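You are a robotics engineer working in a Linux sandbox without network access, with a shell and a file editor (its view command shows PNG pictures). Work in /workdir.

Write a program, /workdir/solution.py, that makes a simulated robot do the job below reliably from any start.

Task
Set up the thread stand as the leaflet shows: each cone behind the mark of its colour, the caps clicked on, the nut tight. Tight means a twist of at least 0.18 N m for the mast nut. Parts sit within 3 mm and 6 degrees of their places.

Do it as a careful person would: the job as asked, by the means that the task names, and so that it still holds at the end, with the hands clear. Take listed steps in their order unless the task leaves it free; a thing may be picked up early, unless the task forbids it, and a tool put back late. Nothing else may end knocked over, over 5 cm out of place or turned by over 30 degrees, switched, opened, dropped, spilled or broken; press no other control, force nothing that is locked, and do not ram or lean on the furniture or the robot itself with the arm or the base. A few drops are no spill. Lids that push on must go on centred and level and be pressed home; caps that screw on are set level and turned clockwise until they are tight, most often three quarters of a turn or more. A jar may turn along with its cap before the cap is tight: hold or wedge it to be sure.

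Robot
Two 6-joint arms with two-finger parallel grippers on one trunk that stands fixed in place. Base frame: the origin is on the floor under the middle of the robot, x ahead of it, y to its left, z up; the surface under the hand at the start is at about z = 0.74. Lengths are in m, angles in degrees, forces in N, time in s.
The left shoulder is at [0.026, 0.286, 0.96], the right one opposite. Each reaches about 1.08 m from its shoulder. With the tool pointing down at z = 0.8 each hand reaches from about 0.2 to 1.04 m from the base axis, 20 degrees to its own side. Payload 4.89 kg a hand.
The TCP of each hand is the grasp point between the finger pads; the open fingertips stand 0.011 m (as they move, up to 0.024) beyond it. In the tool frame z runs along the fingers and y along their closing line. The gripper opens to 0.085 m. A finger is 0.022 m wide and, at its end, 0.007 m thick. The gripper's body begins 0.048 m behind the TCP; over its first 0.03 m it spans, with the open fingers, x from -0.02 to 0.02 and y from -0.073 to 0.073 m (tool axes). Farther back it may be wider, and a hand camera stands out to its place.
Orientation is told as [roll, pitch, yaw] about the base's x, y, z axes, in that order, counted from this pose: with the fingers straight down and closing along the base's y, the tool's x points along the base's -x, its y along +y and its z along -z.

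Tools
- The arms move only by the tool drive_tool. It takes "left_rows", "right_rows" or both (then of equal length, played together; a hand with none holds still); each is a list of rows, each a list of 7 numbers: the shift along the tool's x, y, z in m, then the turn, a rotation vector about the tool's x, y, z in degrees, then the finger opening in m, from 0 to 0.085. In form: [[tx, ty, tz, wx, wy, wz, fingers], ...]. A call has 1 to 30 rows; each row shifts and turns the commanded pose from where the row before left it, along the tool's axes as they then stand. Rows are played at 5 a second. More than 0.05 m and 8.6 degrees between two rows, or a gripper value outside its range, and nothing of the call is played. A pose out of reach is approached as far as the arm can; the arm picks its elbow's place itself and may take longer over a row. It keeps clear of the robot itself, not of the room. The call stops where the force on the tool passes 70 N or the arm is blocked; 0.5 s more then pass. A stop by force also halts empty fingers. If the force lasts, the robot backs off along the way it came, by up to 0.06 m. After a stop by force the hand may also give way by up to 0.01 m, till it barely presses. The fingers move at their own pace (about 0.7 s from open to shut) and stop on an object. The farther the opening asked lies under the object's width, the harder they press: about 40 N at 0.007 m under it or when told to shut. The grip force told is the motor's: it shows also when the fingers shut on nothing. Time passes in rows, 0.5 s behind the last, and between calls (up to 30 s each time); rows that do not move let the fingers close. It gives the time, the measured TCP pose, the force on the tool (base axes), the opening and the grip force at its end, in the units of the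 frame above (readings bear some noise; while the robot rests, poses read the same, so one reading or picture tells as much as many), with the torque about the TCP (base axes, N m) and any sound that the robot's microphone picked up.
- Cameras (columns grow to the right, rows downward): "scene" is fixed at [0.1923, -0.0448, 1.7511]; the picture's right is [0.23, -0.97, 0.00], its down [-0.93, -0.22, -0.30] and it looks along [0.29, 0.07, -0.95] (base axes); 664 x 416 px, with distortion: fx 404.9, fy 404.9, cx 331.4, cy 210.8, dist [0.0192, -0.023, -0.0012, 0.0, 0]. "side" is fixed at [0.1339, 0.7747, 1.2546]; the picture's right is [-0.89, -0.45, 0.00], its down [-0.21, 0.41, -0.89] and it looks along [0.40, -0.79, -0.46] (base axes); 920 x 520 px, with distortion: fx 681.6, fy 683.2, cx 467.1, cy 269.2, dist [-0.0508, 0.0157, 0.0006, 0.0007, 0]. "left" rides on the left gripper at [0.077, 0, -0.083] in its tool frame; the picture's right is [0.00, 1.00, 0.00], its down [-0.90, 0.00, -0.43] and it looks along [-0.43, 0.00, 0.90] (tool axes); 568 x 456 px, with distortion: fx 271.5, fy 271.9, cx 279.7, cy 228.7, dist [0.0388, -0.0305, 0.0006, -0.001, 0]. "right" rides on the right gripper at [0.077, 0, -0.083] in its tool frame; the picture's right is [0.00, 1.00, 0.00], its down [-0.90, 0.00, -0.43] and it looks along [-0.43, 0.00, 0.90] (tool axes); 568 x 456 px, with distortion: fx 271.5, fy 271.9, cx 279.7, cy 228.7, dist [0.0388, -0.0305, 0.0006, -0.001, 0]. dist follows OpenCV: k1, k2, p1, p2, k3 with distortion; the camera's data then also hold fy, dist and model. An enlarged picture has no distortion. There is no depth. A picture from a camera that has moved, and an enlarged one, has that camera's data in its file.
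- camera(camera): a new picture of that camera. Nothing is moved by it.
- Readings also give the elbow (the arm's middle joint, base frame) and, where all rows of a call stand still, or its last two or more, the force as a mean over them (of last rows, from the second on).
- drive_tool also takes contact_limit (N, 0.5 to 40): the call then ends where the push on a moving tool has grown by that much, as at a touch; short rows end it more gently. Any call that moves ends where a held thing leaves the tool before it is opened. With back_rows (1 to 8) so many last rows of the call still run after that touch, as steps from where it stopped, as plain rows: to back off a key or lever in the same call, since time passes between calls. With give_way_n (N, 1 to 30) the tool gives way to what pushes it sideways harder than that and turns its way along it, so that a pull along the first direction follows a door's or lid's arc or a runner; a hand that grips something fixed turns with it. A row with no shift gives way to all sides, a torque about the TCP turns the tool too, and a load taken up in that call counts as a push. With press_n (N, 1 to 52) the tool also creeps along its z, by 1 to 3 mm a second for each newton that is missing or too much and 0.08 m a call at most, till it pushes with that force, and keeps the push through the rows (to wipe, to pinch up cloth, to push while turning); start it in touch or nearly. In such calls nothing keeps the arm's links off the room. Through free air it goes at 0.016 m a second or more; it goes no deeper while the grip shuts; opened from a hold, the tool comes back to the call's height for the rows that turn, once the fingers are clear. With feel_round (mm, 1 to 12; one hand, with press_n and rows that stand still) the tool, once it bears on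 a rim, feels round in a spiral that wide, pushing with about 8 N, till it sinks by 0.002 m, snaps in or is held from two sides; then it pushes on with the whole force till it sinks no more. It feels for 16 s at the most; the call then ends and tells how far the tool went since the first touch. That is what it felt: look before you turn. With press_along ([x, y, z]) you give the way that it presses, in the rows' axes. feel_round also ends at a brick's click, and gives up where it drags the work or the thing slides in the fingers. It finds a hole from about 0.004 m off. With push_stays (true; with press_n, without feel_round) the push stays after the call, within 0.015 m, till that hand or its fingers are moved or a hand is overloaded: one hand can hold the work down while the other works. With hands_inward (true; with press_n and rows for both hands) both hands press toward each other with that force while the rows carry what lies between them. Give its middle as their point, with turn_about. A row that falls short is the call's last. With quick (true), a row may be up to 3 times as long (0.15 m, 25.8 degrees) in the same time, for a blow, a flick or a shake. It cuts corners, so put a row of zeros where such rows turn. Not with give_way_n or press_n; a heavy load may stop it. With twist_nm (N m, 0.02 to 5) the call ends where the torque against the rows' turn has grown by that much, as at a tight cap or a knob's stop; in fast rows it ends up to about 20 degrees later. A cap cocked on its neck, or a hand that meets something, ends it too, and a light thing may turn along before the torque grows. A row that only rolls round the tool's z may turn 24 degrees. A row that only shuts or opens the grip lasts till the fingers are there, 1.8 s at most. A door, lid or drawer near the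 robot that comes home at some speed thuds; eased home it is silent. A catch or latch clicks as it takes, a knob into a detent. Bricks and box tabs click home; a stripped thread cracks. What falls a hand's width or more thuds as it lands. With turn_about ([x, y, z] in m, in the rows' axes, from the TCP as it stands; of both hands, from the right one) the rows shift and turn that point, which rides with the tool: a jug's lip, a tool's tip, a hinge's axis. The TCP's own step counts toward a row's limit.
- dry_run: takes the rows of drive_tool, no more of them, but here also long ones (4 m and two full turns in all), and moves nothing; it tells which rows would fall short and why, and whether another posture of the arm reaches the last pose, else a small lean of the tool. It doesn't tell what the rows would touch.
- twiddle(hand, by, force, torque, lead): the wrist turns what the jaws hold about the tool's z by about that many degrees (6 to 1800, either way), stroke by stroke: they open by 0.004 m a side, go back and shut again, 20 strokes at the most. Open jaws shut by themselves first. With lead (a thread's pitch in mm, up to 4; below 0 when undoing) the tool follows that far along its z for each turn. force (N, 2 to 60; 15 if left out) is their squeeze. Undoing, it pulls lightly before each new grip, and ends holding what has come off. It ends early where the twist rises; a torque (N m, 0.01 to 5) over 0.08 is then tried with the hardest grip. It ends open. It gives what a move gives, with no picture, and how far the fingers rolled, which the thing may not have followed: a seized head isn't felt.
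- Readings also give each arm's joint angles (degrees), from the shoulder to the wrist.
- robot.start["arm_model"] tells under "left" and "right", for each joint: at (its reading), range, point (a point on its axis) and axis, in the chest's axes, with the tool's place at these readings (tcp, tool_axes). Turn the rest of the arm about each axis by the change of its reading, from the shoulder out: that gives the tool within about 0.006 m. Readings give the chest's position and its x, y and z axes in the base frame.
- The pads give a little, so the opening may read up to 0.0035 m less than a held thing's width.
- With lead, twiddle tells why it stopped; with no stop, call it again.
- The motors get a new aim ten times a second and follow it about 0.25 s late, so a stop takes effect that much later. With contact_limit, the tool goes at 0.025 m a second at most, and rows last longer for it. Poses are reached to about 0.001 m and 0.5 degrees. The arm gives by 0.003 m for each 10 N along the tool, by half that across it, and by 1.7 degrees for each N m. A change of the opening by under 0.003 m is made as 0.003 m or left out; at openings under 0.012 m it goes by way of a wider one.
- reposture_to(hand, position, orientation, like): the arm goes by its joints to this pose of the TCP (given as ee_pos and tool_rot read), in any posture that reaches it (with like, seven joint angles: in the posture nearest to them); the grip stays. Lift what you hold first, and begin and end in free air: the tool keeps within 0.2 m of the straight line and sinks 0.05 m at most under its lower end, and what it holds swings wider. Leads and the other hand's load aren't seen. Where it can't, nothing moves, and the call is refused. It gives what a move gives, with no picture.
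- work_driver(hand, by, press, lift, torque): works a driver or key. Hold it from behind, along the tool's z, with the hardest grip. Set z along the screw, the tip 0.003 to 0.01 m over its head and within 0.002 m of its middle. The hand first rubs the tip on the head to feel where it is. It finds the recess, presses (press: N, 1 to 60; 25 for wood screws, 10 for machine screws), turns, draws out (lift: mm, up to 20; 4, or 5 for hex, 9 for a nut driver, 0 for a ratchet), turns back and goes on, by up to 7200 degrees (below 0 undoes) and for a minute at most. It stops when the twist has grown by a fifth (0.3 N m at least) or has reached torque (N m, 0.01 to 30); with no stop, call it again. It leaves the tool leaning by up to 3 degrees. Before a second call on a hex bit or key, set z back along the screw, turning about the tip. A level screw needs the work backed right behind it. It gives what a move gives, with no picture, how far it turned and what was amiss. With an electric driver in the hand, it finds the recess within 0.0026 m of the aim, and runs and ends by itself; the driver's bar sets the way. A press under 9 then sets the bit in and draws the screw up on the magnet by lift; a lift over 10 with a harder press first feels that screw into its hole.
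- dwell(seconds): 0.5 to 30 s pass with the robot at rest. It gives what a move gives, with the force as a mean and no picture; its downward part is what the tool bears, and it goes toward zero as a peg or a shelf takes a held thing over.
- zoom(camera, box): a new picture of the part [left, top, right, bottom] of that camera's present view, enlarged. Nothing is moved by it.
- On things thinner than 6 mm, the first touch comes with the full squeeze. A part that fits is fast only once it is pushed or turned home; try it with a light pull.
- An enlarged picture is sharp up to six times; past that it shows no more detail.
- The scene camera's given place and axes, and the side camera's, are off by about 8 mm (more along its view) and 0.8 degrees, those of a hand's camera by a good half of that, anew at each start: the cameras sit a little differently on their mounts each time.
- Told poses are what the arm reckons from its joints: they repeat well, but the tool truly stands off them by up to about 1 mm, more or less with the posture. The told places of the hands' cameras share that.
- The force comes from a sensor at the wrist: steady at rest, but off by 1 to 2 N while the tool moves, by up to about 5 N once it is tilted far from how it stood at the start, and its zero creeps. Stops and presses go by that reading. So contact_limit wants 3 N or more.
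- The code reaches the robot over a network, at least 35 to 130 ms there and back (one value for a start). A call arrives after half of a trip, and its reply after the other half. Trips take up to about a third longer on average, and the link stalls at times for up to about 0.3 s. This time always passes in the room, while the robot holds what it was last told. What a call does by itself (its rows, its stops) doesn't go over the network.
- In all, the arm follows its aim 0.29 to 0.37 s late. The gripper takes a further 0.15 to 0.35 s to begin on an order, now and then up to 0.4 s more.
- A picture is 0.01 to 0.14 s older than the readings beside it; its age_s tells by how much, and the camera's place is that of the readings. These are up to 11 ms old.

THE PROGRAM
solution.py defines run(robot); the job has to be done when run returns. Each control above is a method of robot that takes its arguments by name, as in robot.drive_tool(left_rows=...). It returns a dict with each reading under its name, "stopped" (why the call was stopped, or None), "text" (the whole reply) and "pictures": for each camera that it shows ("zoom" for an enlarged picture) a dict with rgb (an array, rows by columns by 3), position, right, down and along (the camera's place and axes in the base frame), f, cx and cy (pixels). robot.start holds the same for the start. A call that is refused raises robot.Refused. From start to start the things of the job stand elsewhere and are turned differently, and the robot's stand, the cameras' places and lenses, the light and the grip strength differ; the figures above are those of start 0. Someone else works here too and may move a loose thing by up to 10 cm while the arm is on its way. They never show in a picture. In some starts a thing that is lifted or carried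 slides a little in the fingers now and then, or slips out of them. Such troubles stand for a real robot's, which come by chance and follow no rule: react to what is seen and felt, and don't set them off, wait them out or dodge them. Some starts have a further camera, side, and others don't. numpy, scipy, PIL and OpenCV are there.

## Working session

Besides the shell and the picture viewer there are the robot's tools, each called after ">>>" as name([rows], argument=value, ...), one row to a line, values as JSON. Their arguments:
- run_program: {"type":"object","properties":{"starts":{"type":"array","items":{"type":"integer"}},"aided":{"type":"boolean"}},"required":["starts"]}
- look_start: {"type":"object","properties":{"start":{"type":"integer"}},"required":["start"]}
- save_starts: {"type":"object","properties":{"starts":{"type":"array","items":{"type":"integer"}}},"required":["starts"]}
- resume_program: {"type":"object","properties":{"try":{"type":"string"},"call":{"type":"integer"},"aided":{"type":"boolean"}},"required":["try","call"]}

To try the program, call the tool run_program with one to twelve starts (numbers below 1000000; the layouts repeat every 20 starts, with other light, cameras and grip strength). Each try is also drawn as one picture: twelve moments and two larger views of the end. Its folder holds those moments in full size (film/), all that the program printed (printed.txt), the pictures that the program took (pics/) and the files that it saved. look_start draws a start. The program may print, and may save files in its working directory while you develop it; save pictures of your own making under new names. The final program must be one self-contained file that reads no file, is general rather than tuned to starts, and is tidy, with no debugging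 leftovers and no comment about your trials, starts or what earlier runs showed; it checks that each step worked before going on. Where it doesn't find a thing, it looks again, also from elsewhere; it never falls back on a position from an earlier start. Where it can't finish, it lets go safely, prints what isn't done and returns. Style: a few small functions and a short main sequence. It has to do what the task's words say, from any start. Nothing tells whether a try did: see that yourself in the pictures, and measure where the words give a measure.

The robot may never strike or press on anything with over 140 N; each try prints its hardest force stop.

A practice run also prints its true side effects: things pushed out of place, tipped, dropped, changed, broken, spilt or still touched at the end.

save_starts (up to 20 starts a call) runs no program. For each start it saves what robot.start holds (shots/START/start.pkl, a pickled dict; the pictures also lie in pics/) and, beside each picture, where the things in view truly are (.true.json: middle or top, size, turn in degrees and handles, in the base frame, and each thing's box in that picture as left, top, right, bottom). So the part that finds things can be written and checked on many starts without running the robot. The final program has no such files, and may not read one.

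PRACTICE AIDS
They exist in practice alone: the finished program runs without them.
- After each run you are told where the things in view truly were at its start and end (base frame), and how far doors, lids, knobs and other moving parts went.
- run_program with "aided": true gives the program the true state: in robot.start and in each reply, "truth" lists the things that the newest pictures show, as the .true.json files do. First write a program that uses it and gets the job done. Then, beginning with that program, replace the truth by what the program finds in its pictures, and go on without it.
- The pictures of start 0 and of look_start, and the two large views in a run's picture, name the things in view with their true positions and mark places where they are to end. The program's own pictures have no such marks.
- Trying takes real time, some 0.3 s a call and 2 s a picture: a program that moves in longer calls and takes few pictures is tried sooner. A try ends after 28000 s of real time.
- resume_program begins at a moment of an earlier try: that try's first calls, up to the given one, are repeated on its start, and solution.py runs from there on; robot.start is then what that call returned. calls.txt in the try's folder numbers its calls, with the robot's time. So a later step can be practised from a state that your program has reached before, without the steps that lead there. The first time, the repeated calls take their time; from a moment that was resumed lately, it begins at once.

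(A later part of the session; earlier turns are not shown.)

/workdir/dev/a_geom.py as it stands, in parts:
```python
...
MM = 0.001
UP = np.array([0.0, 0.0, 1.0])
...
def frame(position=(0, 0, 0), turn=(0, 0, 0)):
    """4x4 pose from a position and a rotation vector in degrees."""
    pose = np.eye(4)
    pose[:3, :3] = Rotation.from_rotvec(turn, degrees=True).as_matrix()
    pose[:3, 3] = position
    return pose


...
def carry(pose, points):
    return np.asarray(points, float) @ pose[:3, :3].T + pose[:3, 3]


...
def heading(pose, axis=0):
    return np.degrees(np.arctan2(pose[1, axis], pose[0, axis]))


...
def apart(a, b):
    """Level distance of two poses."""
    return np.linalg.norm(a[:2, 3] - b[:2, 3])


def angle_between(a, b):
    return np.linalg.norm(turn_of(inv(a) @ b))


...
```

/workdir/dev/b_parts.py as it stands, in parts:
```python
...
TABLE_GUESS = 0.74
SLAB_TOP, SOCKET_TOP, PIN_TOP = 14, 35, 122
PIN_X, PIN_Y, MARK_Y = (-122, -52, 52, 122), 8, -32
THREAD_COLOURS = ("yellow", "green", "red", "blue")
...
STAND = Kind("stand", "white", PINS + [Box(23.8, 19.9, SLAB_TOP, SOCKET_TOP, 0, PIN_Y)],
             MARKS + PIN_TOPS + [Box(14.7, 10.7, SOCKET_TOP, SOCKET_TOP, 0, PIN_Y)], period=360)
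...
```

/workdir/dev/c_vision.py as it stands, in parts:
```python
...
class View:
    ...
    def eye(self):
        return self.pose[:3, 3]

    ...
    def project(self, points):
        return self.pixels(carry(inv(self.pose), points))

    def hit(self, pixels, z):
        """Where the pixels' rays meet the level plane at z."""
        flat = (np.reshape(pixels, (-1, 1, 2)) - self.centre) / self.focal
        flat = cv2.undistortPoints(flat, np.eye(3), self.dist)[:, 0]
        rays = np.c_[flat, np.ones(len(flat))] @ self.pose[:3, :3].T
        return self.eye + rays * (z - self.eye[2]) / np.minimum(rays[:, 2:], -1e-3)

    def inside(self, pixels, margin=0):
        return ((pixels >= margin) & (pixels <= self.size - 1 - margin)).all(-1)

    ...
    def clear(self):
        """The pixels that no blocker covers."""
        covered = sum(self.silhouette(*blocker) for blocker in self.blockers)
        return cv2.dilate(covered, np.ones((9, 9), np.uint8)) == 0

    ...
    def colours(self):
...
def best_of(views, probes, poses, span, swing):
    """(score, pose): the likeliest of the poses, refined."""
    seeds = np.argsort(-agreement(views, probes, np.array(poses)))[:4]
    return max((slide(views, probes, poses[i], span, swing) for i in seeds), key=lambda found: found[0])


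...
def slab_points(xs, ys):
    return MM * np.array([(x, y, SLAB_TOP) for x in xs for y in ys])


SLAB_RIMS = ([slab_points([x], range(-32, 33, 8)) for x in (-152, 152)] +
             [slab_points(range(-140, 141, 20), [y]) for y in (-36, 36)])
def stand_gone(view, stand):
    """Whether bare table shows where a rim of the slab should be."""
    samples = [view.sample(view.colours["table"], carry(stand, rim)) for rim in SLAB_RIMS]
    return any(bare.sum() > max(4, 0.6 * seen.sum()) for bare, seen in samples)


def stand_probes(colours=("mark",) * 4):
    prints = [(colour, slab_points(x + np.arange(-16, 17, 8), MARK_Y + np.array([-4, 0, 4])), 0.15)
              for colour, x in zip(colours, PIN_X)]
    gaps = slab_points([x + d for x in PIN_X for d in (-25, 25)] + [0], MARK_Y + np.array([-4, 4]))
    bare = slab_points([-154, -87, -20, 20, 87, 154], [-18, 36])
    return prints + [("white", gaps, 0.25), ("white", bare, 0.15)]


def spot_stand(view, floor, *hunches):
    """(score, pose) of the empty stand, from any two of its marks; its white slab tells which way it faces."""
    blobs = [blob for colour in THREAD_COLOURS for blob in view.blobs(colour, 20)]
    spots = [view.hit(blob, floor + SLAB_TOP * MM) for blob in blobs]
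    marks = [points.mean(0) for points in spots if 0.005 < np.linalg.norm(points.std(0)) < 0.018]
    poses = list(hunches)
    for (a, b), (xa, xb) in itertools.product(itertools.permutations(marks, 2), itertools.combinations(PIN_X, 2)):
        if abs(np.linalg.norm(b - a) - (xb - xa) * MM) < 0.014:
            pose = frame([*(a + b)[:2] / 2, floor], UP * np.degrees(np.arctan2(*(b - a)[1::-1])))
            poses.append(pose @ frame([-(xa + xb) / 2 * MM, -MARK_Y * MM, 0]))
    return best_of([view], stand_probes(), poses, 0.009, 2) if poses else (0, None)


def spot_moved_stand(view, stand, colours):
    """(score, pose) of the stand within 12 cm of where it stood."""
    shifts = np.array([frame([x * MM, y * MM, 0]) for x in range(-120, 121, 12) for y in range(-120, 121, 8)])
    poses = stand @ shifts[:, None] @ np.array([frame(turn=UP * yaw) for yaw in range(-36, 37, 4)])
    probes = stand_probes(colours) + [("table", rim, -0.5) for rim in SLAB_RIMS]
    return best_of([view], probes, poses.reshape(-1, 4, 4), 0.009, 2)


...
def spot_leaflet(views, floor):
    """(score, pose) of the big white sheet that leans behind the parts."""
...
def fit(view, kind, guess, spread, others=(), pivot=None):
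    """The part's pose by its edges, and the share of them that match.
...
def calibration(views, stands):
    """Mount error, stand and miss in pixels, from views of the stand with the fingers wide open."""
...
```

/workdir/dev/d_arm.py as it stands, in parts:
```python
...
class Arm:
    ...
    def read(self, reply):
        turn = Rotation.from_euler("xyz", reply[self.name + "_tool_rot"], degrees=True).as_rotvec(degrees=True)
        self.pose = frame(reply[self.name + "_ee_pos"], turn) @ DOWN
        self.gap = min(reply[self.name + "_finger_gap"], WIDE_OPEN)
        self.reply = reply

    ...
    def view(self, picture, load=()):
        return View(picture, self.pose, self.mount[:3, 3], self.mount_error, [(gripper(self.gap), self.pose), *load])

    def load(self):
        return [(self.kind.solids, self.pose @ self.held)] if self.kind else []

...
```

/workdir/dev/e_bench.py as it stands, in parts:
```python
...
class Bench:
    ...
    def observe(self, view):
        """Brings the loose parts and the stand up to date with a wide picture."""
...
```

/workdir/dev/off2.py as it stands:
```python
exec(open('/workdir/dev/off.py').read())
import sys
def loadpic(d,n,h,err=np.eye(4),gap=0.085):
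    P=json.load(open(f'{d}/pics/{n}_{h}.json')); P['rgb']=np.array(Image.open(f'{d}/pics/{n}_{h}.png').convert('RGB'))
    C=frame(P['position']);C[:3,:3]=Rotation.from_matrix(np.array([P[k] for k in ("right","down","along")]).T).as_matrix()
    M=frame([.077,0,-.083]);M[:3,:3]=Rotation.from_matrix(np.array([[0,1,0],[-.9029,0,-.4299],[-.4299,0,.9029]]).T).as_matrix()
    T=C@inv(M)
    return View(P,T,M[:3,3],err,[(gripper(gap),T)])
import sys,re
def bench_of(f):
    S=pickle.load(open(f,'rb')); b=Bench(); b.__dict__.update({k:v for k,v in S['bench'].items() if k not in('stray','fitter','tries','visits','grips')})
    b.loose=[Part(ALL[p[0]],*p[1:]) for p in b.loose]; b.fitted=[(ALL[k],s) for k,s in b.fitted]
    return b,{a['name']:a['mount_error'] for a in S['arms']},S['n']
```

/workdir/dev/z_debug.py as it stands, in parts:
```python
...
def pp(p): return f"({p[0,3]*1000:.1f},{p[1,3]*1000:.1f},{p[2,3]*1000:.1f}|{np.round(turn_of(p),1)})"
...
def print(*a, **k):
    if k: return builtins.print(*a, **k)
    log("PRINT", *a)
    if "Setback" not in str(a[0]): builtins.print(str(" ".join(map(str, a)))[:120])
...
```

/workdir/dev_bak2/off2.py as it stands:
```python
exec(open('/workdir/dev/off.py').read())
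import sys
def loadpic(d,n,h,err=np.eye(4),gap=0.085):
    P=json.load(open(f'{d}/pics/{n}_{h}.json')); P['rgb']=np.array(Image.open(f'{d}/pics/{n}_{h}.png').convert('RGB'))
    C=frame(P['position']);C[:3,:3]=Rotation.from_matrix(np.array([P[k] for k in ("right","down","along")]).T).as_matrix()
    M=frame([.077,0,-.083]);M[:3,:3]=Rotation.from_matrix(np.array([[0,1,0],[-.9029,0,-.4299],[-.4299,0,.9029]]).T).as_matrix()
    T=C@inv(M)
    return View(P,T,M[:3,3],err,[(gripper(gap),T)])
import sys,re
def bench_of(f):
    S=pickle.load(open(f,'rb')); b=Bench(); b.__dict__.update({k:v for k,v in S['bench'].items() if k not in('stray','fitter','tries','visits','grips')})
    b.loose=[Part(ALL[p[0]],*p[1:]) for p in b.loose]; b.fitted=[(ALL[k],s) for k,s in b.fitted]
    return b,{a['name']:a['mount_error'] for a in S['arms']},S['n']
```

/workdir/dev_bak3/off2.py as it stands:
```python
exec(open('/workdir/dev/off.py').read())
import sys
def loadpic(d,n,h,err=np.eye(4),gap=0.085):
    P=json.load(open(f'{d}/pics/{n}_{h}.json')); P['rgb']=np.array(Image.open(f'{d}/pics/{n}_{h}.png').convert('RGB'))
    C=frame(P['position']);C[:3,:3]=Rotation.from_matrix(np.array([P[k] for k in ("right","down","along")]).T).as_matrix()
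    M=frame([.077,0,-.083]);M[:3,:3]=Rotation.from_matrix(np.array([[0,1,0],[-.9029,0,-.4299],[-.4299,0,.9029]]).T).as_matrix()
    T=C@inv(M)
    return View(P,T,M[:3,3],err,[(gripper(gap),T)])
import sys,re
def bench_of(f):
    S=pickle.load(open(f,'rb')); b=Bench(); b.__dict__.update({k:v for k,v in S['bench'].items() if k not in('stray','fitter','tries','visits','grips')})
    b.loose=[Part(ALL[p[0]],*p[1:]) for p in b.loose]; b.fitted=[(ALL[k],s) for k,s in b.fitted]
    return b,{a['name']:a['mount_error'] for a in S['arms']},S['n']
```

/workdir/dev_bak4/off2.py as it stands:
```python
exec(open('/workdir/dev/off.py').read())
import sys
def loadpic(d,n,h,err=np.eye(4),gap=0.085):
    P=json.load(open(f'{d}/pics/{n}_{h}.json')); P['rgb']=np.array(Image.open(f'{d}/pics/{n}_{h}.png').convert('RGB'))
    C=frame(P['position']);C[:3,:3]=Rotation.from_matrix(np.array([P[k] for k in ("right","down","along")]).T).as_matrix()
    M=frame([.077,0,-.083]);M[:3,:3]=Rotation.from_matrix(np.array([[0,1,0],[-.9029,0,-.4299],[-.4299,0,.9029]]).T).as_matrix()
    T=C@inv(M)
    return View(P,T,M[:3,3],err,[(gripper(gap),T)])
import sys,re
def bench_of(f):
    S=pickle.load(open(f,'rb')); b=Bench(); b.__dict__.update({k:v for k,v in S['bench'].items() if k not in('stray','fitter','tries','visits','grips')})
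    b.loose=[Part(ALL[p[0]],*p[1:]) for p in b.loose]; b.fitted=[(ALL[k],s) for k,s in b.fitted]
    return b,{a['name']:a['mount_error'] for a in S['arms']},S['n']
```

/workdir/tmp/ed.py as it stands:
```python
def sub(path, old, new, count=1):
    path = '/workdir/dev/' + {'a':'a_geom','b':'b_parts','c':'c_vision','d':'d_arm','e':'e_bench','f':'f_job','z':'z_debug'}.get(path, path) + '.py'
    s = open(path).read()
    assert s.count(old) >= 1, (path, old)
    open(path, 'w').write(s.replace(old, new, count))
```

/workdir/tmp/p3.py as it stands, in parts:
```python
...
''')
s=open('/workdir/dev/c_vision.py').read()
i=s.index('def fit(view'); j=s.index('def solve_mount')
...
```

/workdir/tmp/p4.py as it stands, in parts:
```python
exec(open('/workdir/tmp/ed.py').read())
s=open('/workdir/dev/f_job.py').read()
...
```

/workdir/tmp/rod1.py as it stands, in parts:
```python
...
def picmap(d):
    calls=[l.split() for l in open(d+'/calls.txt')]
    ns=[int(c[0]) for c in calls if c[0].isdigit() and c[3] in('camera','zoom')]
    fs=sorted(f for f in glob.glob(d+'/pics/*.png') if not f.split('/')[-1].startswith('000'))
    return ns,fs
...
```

View /workdir/runs/035_start83/film.png

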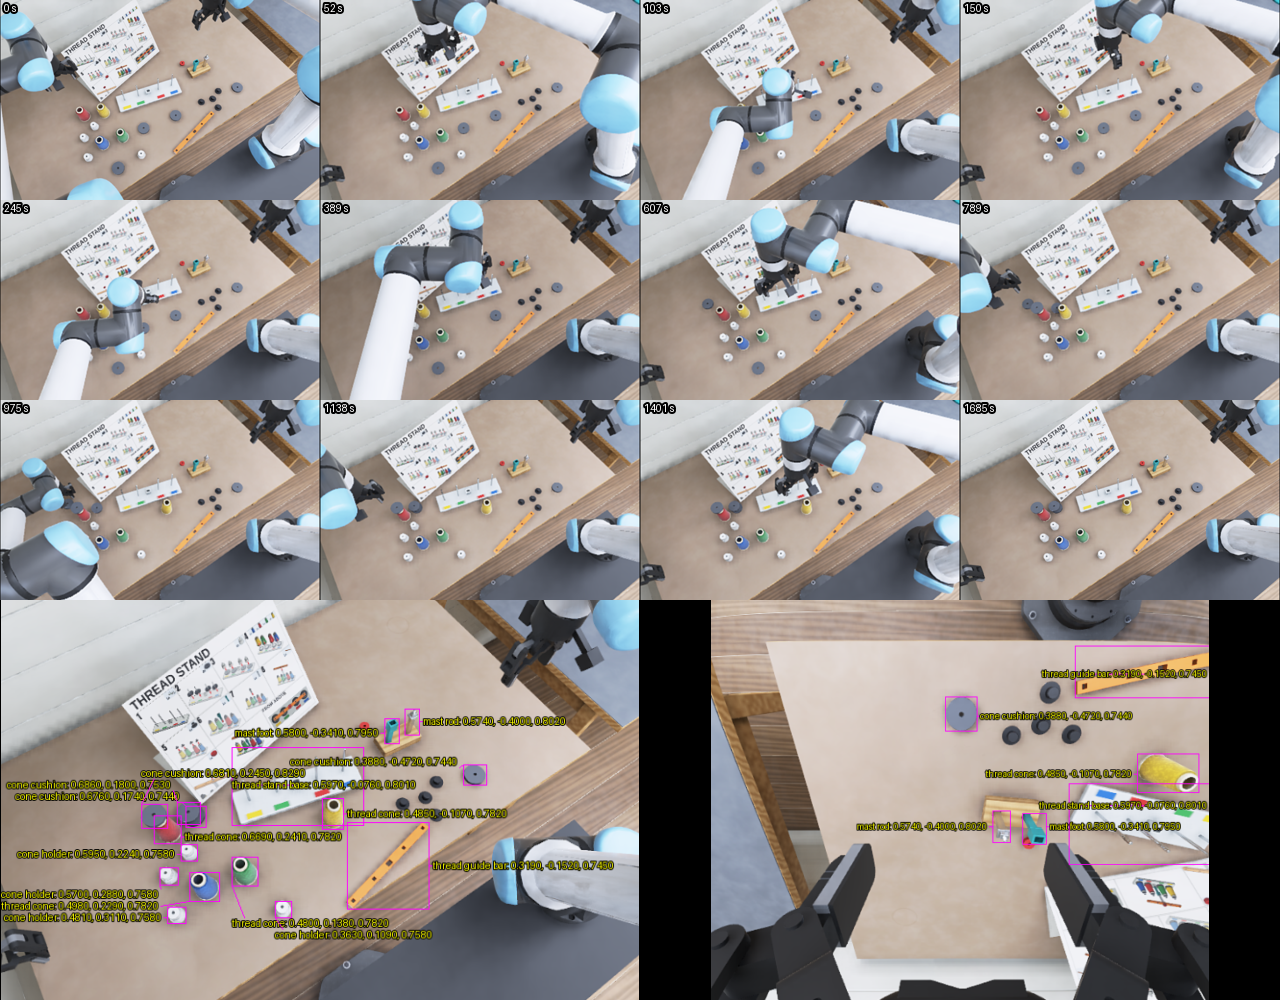

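```bash
cd /workdir; cat > tmp/s83.py <<'EOF'
exec(open('/workdir/tmp/rod1.py').read().split("if __name__")[0])
d='/workdir/runs/035_start83'; ns,fs=picmap(d); b,errs,_=bench_of(d+'/state00.pkl')
print(pp(b.stand),b.colours,{h:pp(e) for h,e in errs.items()})
V=[loadpic(d,*f.split('/')[-1][:-4].split('_')[:2]) for f in fs[:80]]
for i in range(0,80,10):
    print(fs[i][-12:],ns[i],' '.join(f"{s:.2f}{np.round(p[:2,3],2) if p is not None else ''}{heading(p) if p is not None else 0:.0f}" for s,p in (spot_stand(v,TABLE_GUESS) for v in V[i:i+10])))
rows=[]
for idx in ((13,14,15,16),(73,74,75,76)):
    rows.append(np.hstack([V[i].rgb for i in idx]))
Image.fromarray(np.vstack(rows)).resize((1700,682)).save('/workdir/tmp/m.jpg',quality=85)
EOF
python3 tmp/s83.py
```

```text
(670.3,130.2,740.0|[ -0.   -0.  -96.5]) ['red', 'yellow', 'green', 'blue'] {'left': '(-1.2,1.0,5.2|[0.3 0.1 0.3])', 'right': '(10.5,-97.6,25.1|[-13.9   0.3   1.9])'}
007_left.png 6 0.72[ 0.6  -0.08]-103 0.62[0.64 0.09]-104 0.000 0.97[ 0.6  -0.08]-103 0.94[ 0.6  -0.08]-103 0.84[ 0.6  -0.08]-104 0.48[ 0.53 -0.06]77 1.00[ 0.6  -0.08]-103 1.00[ 0.6  -0.08]-103 0.96[ 0.6  -0.07]-103
35_right.png 28 0.50[ 0.53 -0.06]77 0.45[ 0.59 -0.08]-104 0.24[ 1.06 -0.07]-137 0.83[ 0.59 -0.08]-103 0.88[ 0.59 -0.08]-103 0.96[ 0.59 -0.07]-104 0.54[ 0.6  -0.07]-105 0.99[ 0.6  -0.07]-103 0.98[ 0.59 -0.08]-103 0.80[0.64 0.09]-105
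064_left.png 52 0.63[ 0.6  -0.08]-104 0.61[0.64 0.08]-106 0.000 0.95[ 0.6  -0.08]-103 0.81[ 0.6  -0.08]-104 1.00[ 0.6  -0.08]-104 0.53[ 0.6  -0.07]-103 1.00[ 0.6  -0.08]-103 1.00[ 0.6  -0.08]-104 0.83[0.64 0.1 ]-104
93_right.png 75 0.76[ 0.59 -0.08]-103 0.45[ 0.59 -0.08]-104 0.20[ 0.94 -0.16]78 0.86[ 0.59 -0.08]-103 0.000 0.64[0.64 0.09]-106 0.78[ 0.6  -0.08]-103 0.58[ 0.6  -0.08]-104 0.000 0.97[ 0.6  -0.08]-103
018_left.png 99 1.00[ 0.6  -0.08]-104 0.51[ 0.53 -0.06]77 0.54[ 0.53 -0.06]76 0.28[ 0.94 -0.12]79 0.93[ 0.59 -0.08]-103 0.97[ 0.6  -0.07]-103 0.93[ 0.59 -0.07]-103 0.000 0.58[ 0.6  -0.08]-102 0.76[ 0.6  -0.08]-103
046_left.png 121 0.53[ 0.59 -0.08]-104 1.00[ 0.6  -0.08]-103 0.75[0.64 0.09]-105 0.97[ 0.6  -0.08]-104 0.37[ 0.59 -0.08]-103 0.52[ 0.53 -0.06]76 0.22[ 0.98 -0.1 ]73 0.98[ 0.6  -0.07]-103 0.99[ 0.59 -0.07]-103 0.50[0.79 0.08]66
068_zoom.png 145 0.000 0.54[ 0.6  -0.07]-104 1.00[ 0.6  -0.07]-104 1.00[ 0.59 -0.08]-104 0.80[0.63 0.09]-104 0.65[ 0.6  -0.08]-103 0.60[0.64 0.09]-106 0.38[0.66 0.14]-110 1.00[ 0.6  -0.08]-103 0.97[ 0.6  -0.08]-103
132_left.png 167 0.97[ 0.6  -0.07]-103 0.56[ 0.6  -0.07]-104 1.00[ 0.6  -0.08]-103 1.00[ 0.6  -0.08]-104 0.83[0.64 0.09]-104 0.62[0.58 0.11]72 0.45[0.63 0.09]-104 0.26[0.63 0.09]-102 0.59[0.64 0.09]-106 0.99[ 0.6  -0.07]-103
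```

View /workdir/tmp/m.jpg

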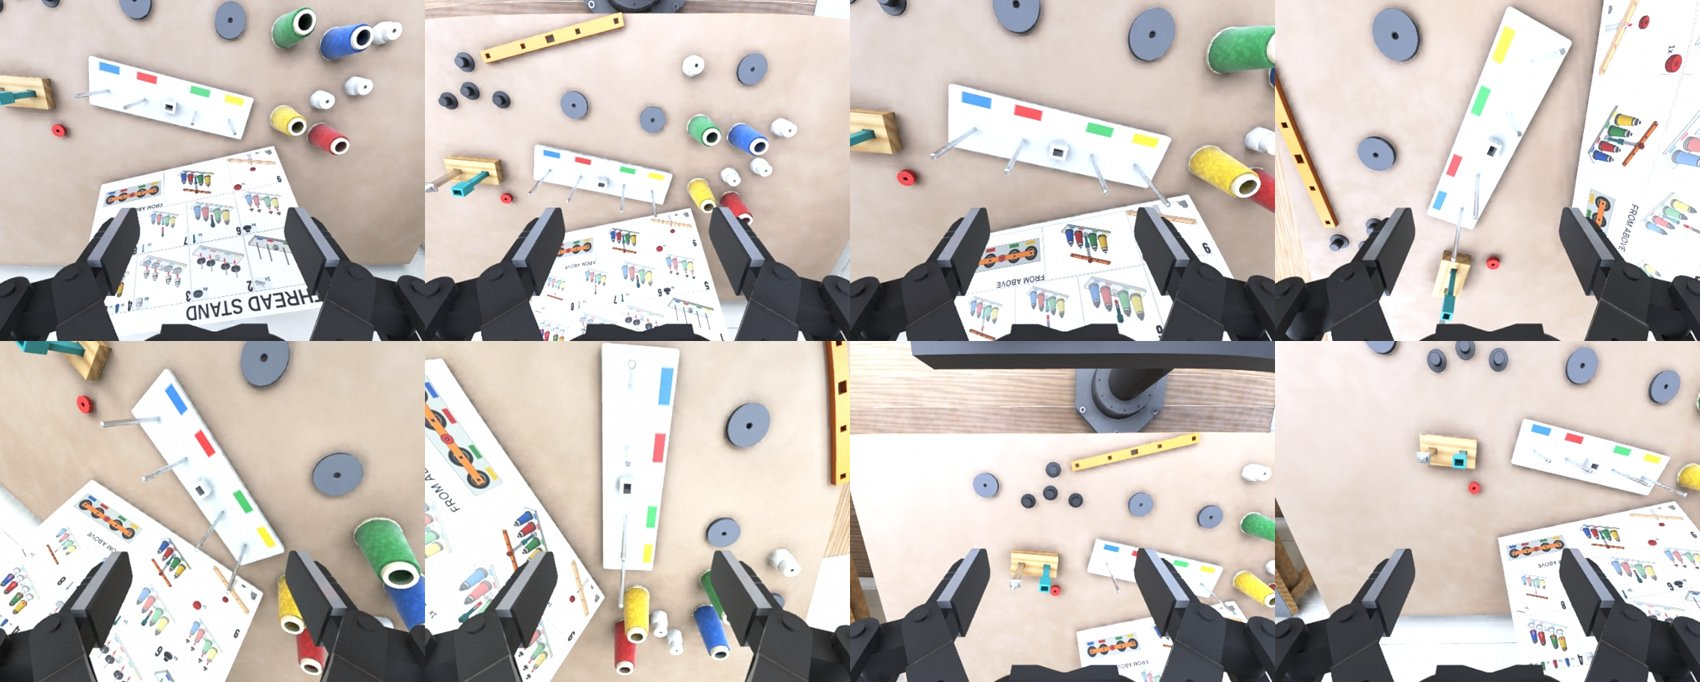

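```bash
cd /workdir; sed -i "s#fs=sorted(f for f in glob.glob(d+'/pics/\*.png') if not f.split('/')\[-1\].startswith('000'))#fs=sorted((f for f in glob.glob(d+'/pics/*.png') if not f.split('/')[-1].startswith('000')),key=lambda f:int(f.split('/')[-1].split('_')[0]))#" tmp/rod1.py; grep -n "fs=sorted" tmp/rod1.py | cut -c1-60
cat > tmp/p5.py <<'EOF'
exec(open('/workdir/tmp/ed.py').read())
s=open('/workdir/dev/c_vision.py').read()
i=s.index('def spot_stand('); j=s.index('def spot_moved_stand')
s=s[:i]+'''def stand_hunches(view, floor):
    """The poses of the stand that any two patches of the marks' colours suggest."""
    blobs = [blob for colour in THREAD_COLOURS for blob in view.blobs(colour, 20)]
    spots = [view.hit(blob, floor + SLAB_TOP * MM) for blob in blobs]
    marks = [points.mean(0) for points in spots if 0.005 < np.linalg.norm(points.std(0)) < 0.018]
    for (a, b), (xa, xb) in itertools.product(itertools.permutations(marks, 2), itertools.combinations(PIN_X, 2)):
        if abs(np.linalg.norm(b - a) - (xb - xa) * MM) < 0.014:
            pose = frame([*(a + b)[:2] / 2, floor], UP * np.degrees(np.arctan2(*(b - a)[1::-1])))
            yield pose @ frame([-(xa + xb) / 2 * MM, -MARK_Y * MM, 0])


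def spot_stand_near(view, stand):
    """(score, pose) of the empty stand in a view that may be off by a few centimetres."""
    near = [pose for pose in stand_hunches(view, stand[2, 3])
            if apart(pose, stand) < 0.035 and angle_between(pose, stand) < 12]
    return best_of([view], stand_probes(), [stand] + near, 0.009, 2)


def spot_stand(views, floor):
    """(score, pose) of the empty stand that suits the views best; its white slab tells which way it faces."""
    hunches = [(view, list(stand_hunches(view, floor))) for view in views]
    stands = [best_of([view], stand_probes(), poses, 0.009, 2)[1] for view, poses in hunches if poses]
    scores = [np.mean(sorted(spot_stand_near(view, stand)[0] for view in views)[-3:]) for stand in stands]
    return max(zip(scores, stands), key=lambda found: found[0], default=(0, None))


'''+s[j:]
open('/workdir/dev/c_vision.py','w').write(s)
EOF
python3 tmp/p5.py
cat > tmp/cal.py <<'EOF'
exec(open('/workdir/tmp/rod1.py').read().split("if __name__")[0])
from multiprocessing import Pool
def job(a):
    d,i=a; ns,fs=picmap(d); V=[loadpic(d,*f.split('/')[-1][:-4].split('_')[:2]) for f in fs[i:i+10]]
    t=time.time(); sc,st=spot_stand(V[:5],TABLE_GUESS); t=time.time()-t
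    near=[spot_stand_near(v,st) for v in V[5:]]
    e,S,miss=calibration(V[5:],[p for _,p in near])
    for v in V[5:]: v.pose=v.told@e
    sh=[fit(v,STAND,S,(.3,.3,.3,.05,.05,.1))[1] for v in V[5:]]
    return f"{d[-2:]} {i:2d} s{sc:.2f} {t:.1f}s off{apart(st,S)*1e3:3.0f} near {np.round([s for s,_ in near],2)} err {np.linalg.norm(e[:3,3])*1e3:4.1f} {angle_between(np.eye(4),e):.2f} miss {miss:.2f} sh {np.round(sh,2)} {np.round(S[:2,3]*1e3,1)}"
J=[(d,i) for d in sorted(glob.glob('/workdir/runs/035_start*')) for i in ((0,10,20,30,40,50,60,70) if d.endswith('83') else (0,10))]
if len(sys.argv)>1: J=[(d,i) for d in sorted(glob.glob(f'/workdir/runs/{sys.argv[1]}_start*')) for i in (0,10)]
with Pool(2) as P:
    for l in P.imap(job,J): print(l,flush=True)
EOF
time timeout 570 python3 tmp/cal.py; grep -c "> find_stand" runs/03[125]_*/log.txt | grep -v ":0"
```

```text
6:    fs=sorted((f for f in glob.glob(d+'/pics/*.png') if no
80  0 s0.91 1.2s off  6 near [0.99 0.97 0.98 1.   0.98] err  6.2 0.64 miss 0.10 sh [0.97 0.93 0.94 0.93 0.93] [608.2 -44.7]
80 10 s0.94 1.2s off  6 near [0.94 0.94 0.98 0.97 0.94] err 10.4 0.74 miss 0.10 sh [0.96 0.97 0.95 0.94 0.88] [609.6 -43.3]
81  0 s0.95 1.0s off  9 near [0.94 0.94 0.94 0.98 0.94] err  9.5 0.38 miss 0.11 sh [0.97 0.97 0.96 0.93 0.94] [522.2  21.6]
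81 10 s1.00 1.1s off  7 near [1. 1. 1. 1. 1.] err  1.7 0.69 miss 0.17 sh [0.95 0.96 0.95 0.93 0.95] [520.9  21.2]
82  0 s0.96 1.2s off  7 near [1.   0.98 1.   1.   1.  ] err  5.4 0.29 miss 0.10 sh [0.96 0.96 0.96 0.94 0.95] [470.7  69.9]
82 10 s0.91 1.0s off  3 near [0.97 0.93 0.99 0.98 0.94] err 10.2 0.60 miss 0.13 sh [0.98 0.96 0.96 0.96 0.96] [471.7  69. ]
83  0 s0.88 0.9s off  3 near [0.84 0.48 1.   1.   0.96] err  5.9 0.45 miss 0.12 sh [0.85 0.86 0.94 0.95 0.92] [597.4 -75.3]
83 10 s0.74 1.1s off  4 near [0.96 0.54 0.99 0.98 0.67] err  1.8 0.31 miss 0.11 sh [0.96 0.86 0.83 0.86 0.9 ] [596.4 -76.3]
83 20 s0.80 0.8s off  4 near [1.   0.53 1.   1.   0.77] err  5.9 0.46 miss 0.12 sh [0.97 0.93 0.94 0.96 0.91] [597.2 -75.6]
83 30 s0.78 1.1s off  4 near [0.65 0.54 1.   1.   0.71] err  1.8 0.31 miss 0.16 sh [0.89 0.87 0.89 0.9  0.92] [596.6 -76.4]
83 40 s0.87 1.0s off 10 near [0.97 0.56 1.   1.   0.7 ] err  5.9 0.44 miss 0.11 sh [0.91 0.95 0.95 0.93 0.84] [597.4 -75.3]
83 50 s0.67 1.2s off  3 near [0.92 0.54 0.59 0.85 0.43] err  1.9 0.26 miss 0.15 sh [0.93 0.9  0.75 0.94 0.92] [596.8 -76.9]
83 60 s0.87 1.0s off  6 near [0.84 0.56 1.   1.   0.74] err  5.9 0.42 miss 0.10 sh [0.84 0.84 0.93 0.96 0.87] [597.4 -75.4]
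83 70 s0.72 1.4s off  5 near [0.71 0.69 0.86 0.7  0.36] err  2.0 0.23 miss 0.15 sh [0.89 0.9  0.86 0.94 0.72] [596.7 -76.7]
84  0 s1.00 1.6s off  5 near [1. 1. 1. 1. 1.] err  3.8 0.36 miss 0.12 sh [0.97 0.96 0.95 0.97 0.97] [561.6  62.7]
84 10 s0.97 1.6s off  8 near [1. 1. 1. 1. 1.] err  7.1 0.12 miss 0.14 sh [0.96 0.94 0.92 0.97 0.92] [560.9  61.9]
85  0 s1.00 1.4s off  5 near [1. 1. 1. 1. 1.] err  3.6 0.42 miss 0.07 sh [0.97 0.99 0.94 0.94 0.95] [506.6  38.4]
85 10 s0.97 1.3s off  4 near [1. 1. 1. 1. 1.] err  4.5 0.36 miss 0.11 sh [0.98 0.97 0.97 0.97 0.97] [507.5  38.1]
87  0 s0.95 1.2s off  9 near [1.   1.   1.   1.   0.97] err  8.9 0.67 miss 0.09 sh [0.97 0.98 0.94 0.94 0.94] [580.7 -59.9]
87 10 s1.00 1.3s off 11 near [1. 1. 1. 1. 1.] err  4.2 0.87 miss 0.10 sh [0.96 0.97 0.97 0.96 0.96] [581.4 -60.2]
88  0 s0.93 1.2s off  7 near [0.97 1.   0.96 0.96 1.  ] err  2.6 0.64 miss 0.16 sh [0.98 0.97 0.96 0.93 0.96] [608.2 -46.9]
88 10 s0.96 1.4s off 14 near [0.97 1.   0.93 0.94 1.  ] err  6.5 0.67 miss 0.13 sh [0.94 0.95 0.92 0.96 0.96] [609.3 -47.1]
91  0 s0.97 1.1s off  9 near [0.97 0.97 0.99 0.99 0.98] err  8.3 0.43 miss 0.11 sh [0.98 0.97 0.97 0.96 0.96] [584.7   4.1]
91 10 s0.99 1.2s off  2 near [1. 1. 1. 1. 1.] err  7.9 0.26 miss 0.14 sh [0.99 0.96 0.97 0.97 0.96] [583.9   3.5]
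93  0 s0.94 1.2s off  9 near [0.99 0.99 1.   1.   1.  ] err  4.8 0.32 miss 0.12 sh [0.88 0.94 0.97 0.93 0.96] [670.8  12.6]
93 10 s0.95 1.1s off  3 near [0.96 0.94 1.   1.   0.96] err 10.9 0.59 miss 0.09 sh [0.98 0.94 0.96 0.94 0.93] [670.6  11.2]
95  0 s0.93 1.1s off  6 near [1. 1. 1. 1. 1.] err  1.9 0.49 miss 0.14 sh [0.98 0.99 0.95 0.94 0.95] [577.3 -82. ]
95 10 s1.00 1.5s off  6 near [1. 1. 1. 1. 1.] err  5.5 0.23 miss 0.11 sh [0.97 0.99 0.94 0.96 0.96] [578.2 -82.6]
97  0 s0.86 1.0s off  3 near [1. 1. 1. 1. 1.] err  0.7 0.53 miss 0.09 sh [0.96 0.96 0.95 0.95 0.93] [ 522.8 -128.6]
97 10 s1.00 1.3s off  5 near [1. 1. 1. 1. 1.] err  5.2 0.38 miss 0.16 sh [0.95 0.97 0.94 0.95 0.94] [ 522.3 -129.7]
runs/035_start83/log.txt:5
runs/035_start85/log.txt:1
real	1m26.574s
user	2m39.708s
sys	0m8.071s
```

```bash
cd /workdir; grep -h "fit stand share" $(ls runs/03[125]_*/log.txt | grep -v start83) | awk '{printf "%.1f\n", int($5*10)/10}' | sort | uniq -c | tr '\n' ' '; echo; cat > tmp/s83b.py <<'EOF'
exec(open('/workdir/tmp/rod1.py').read().split("if __name__")[0])
d='/workdir/runs/035_start83'; ns,fs=picmap(d); E={}
L=lambda f,e=np.eye(4): loadpic(d,*f.split('/')[-1][:-4].split('_')[:2],e)
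for h,i in (('left',0),('right',10)):
    V=[L(f) for f in fs[i:i+10]]; st=spot_stand(V[:5],.74)[1]
    E[h],S,_=calibration(V[5:],[spot_stand_near(v,st)[1] for v in V[5:]])
    for name,F in (('flip',S@frame([0,-.064,0],(0,0,180))),('shift',S@frame([-.174,0,0]))):
        V=[L(f) for f in fs[i:i+10]]; e,S2,miss=calibration(V[5:],[spot_stand_near(v,F)[1] for v in V[5:]])
        for v in V[5:]: v.pose=v.told@e
        print(h,name,pp(e),round(miss,2),np.round([fit(v,STAND,S2,(.3,.3,.3,.05,.05,.1))[1] for v in V[5:]],2))
pickle.dump((E,S),open('/workdir/tmp/s83.pkl','wb'))
out=[]
for f in fs[:80]:
    v=L(f,E[f.split('_')[-1][:-4]])
    if stand_gone(v,S): out.append(f"{f.split('/')[-1]}:{fit(v,STAND,S,(2,2,.3,.02,.02,1))[1]:.2f}/{spot_moved_stand(v,S,['yellow','green','red','blue'])[0]:.2f}")
print(len(out),out)
b,_,_=bench_of(d+'/state00.pkl'); b.stand=S; b.loose=[]; b.colours=['yellow','green','red','blue']; b.follow_stand=lambda v:True
V=[L(f,E[f.split('_')[-1][:-4]]) for f in fs[:5]+fs[10:15]]; b.leaflet=spot_leaflet(V,.74)[1]; print(pp(b.leaflet))
for v in V: b.observe(v)
print(sorted(f"{p.kind.name[:3]}{p.pose[0,3]*100:.0f},{p.pose[1,3]*100:.0f}" for p in b.loose))
EOF
python3 tmp/s83b.py
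```

```text
      3 0.7     108 0.8     538 0.9      49 1.0 
left flip (-0.2,2.1,5.5|[0.6 0.2 0.1]) 0.18 [0.36 0.39 0.63 0.53 0.37]
left shift (-0.7,1.9,5.6|[0.5 0.4 0.1]) 0.32 [0.62 0.81 0.73 0.59 0.76]
right flip (-1.2,1.3,-1.0|[ 0.  -0.2  0.2]) 0.27 [0.39 0.38 0.56 0.62 0.37]
right shift (2.5,0.1,0.8|[-0.2 -1.   2.3]) 0.35 [0.64 0.73 0.57 0.69 0.73]
41 ['015_left.png:0.90/0.51', '022_left.png:0.88/-0.53', '029_left.png:0.91/0.49', '035_right.png:0.77/0.00', '037_right.png:0.85/-0.31', '039_right.png:0.00/0.02', '042_right.png:0.93/0.08', '044_right.png:0.94/0.14', '046_right.png:0.97/0.39', '049_right.png:0.86/-0.24', '051_right.png:0.83/0.12', '054_right.png:0.86/0.35', '056_right.png:0.89/0.19', '071_left.png:0.88/0.51', '079_left.png:0.93/-0.46', '086_left.png:0.91/0.34', '093_right.png:0.83/0.07', '095_right.png:0.84/-0.29', '100_right.png:0.86/-0.37', '102_right.png:0.95/0.57', '104_right.png:0.90/-0.08', '107_right.png:0.87/-0.24', '109_right.png:0.89/0.38', '114_right.png:0.90/0.10', '128_left.png:0.93/0.59', '135_left.png:0.95/-0.37', '141_left.png:0.83/0.28', '146_right.png:0.55/0.06', '148_right.png:0.89/-0.47', '151_right.png:0.82/0.00', '153_right.png:0.87/-0.29', '155_right.png:0.90/0.49', '160_right.png:0.89/-0.18', '186_left.png:0.83/-0.38', '193_left.png:0.86/0.34', '198_right.png:0.72/0.00', '200_right.png:0.89/-0.12', '202_right.png:0.80/0.00', '204_right.png:0.91/-0.13', '206_right.png:0.94/-0.09', '211_right.png:0.90/0.30']
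(743.3,-66.7,740.0|[ 0.   0.  14.4])
['blu50,23', 'cap35,-32', 'cap41,-33', 'cap42,-27', 'cap42,-38', 'cus37,22', 'cus39,-47', 'cus43,-13', 'cus46,4', 'gre48,14', 'gui32,-15', 'hol48,31', 'hol57,29', 'hol59,22', 'nut65,-32', 'rac58,-37', 'red67,24', 'yel63,16']
```

```bash
cd /workdir; cat > tmp/s83c.py <<'EOF'
exec(open('/workdir/tmp/rod1.py').read().split("if __name__")[0])
d='/workdir/runs/035_start83'; E,S=pickle.load(open('/workdir/tmp/s83.pkl','rb')); row=[]
for f in ('015_left','022_left','035_right','044_right','046_right','051_right','056_right','148_right'):
    k,h=f.split('_'); v=loadpic(d,k,h,E[h])
    def px(P):
        u=np.int32(np.round(v.project(carry(S,P)))); u=u[v.inside(u)]; u=u[v.clear[u[:,1],u[:,0]]]; return np.percentile(v.rgb[u[:,1],u[:,0]],[10,50,90],axis=0).astype(int).tolist()
    print(f,'slab',px(np.vstack(SLAB_RIMS)),'table',px(slab_points(range(-140,141,10),[-80,-70])))
    if f in('022_left','035_right','046_right'):
        mk=np.zeros_like(v.rgb); mk[v.colours['table']]=(90,90,90); mk[v.colours['white']]=(255,255,255); row.append(np.vstack([v.rgb,mk]))
Image.fromarray(np.hstack(row)).resize((1420,760)).save('/workdir/tmp/m.jpg',quality=85)
EOF
python3 tmp/s83c.py
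```

```text
015_left slab [[238, 229, 159], [254, 255, 254], [255, 255, 255]] table [[223, 211, 196], [228, 217, 205], [232, 221, 209]]
022_left slab [[177, 202, 167], [254, 255, 254], [255, 255, 255]] table [[225, 213, 198], [244, 231, 219], [249, 238, 226]]
035_right slab [[225, 233, 154], [255, 255, 255], [255, 255, 255]] table [[234, 220, 210], [236, 223, 214], [240, 228, 221]]
044_right slab [[209, 211, 187], [255, 255, 255], [255, 255, 255]] table [[226, 210, 199], [230, 214, 204], [235, 222, 214]]
046_right slab [[203, 213, 149], [254, 254, 255], [255, 255, 255]] table [[221, 207, 198], [224, 211, 204], [226, 214, 208]]
051_right slab [[250, 251, 157], [255, 255, 255], [255, 255, 255]] table [[236, 216, 206], [243, 225, 214], [247, 230, 220]]
056_right slab [[238, 228, 153], [255, 255, 255], [255, 255, 255]] table [[222, 208, 199], [229, 216, 209], [236, 224, 217]]
148_right slab [[246, 240, 198], [255, 255, 255], [255, 255, 255]] table [[235, 221, 212], [237, 223, 216], [240, 227, 220]]
```

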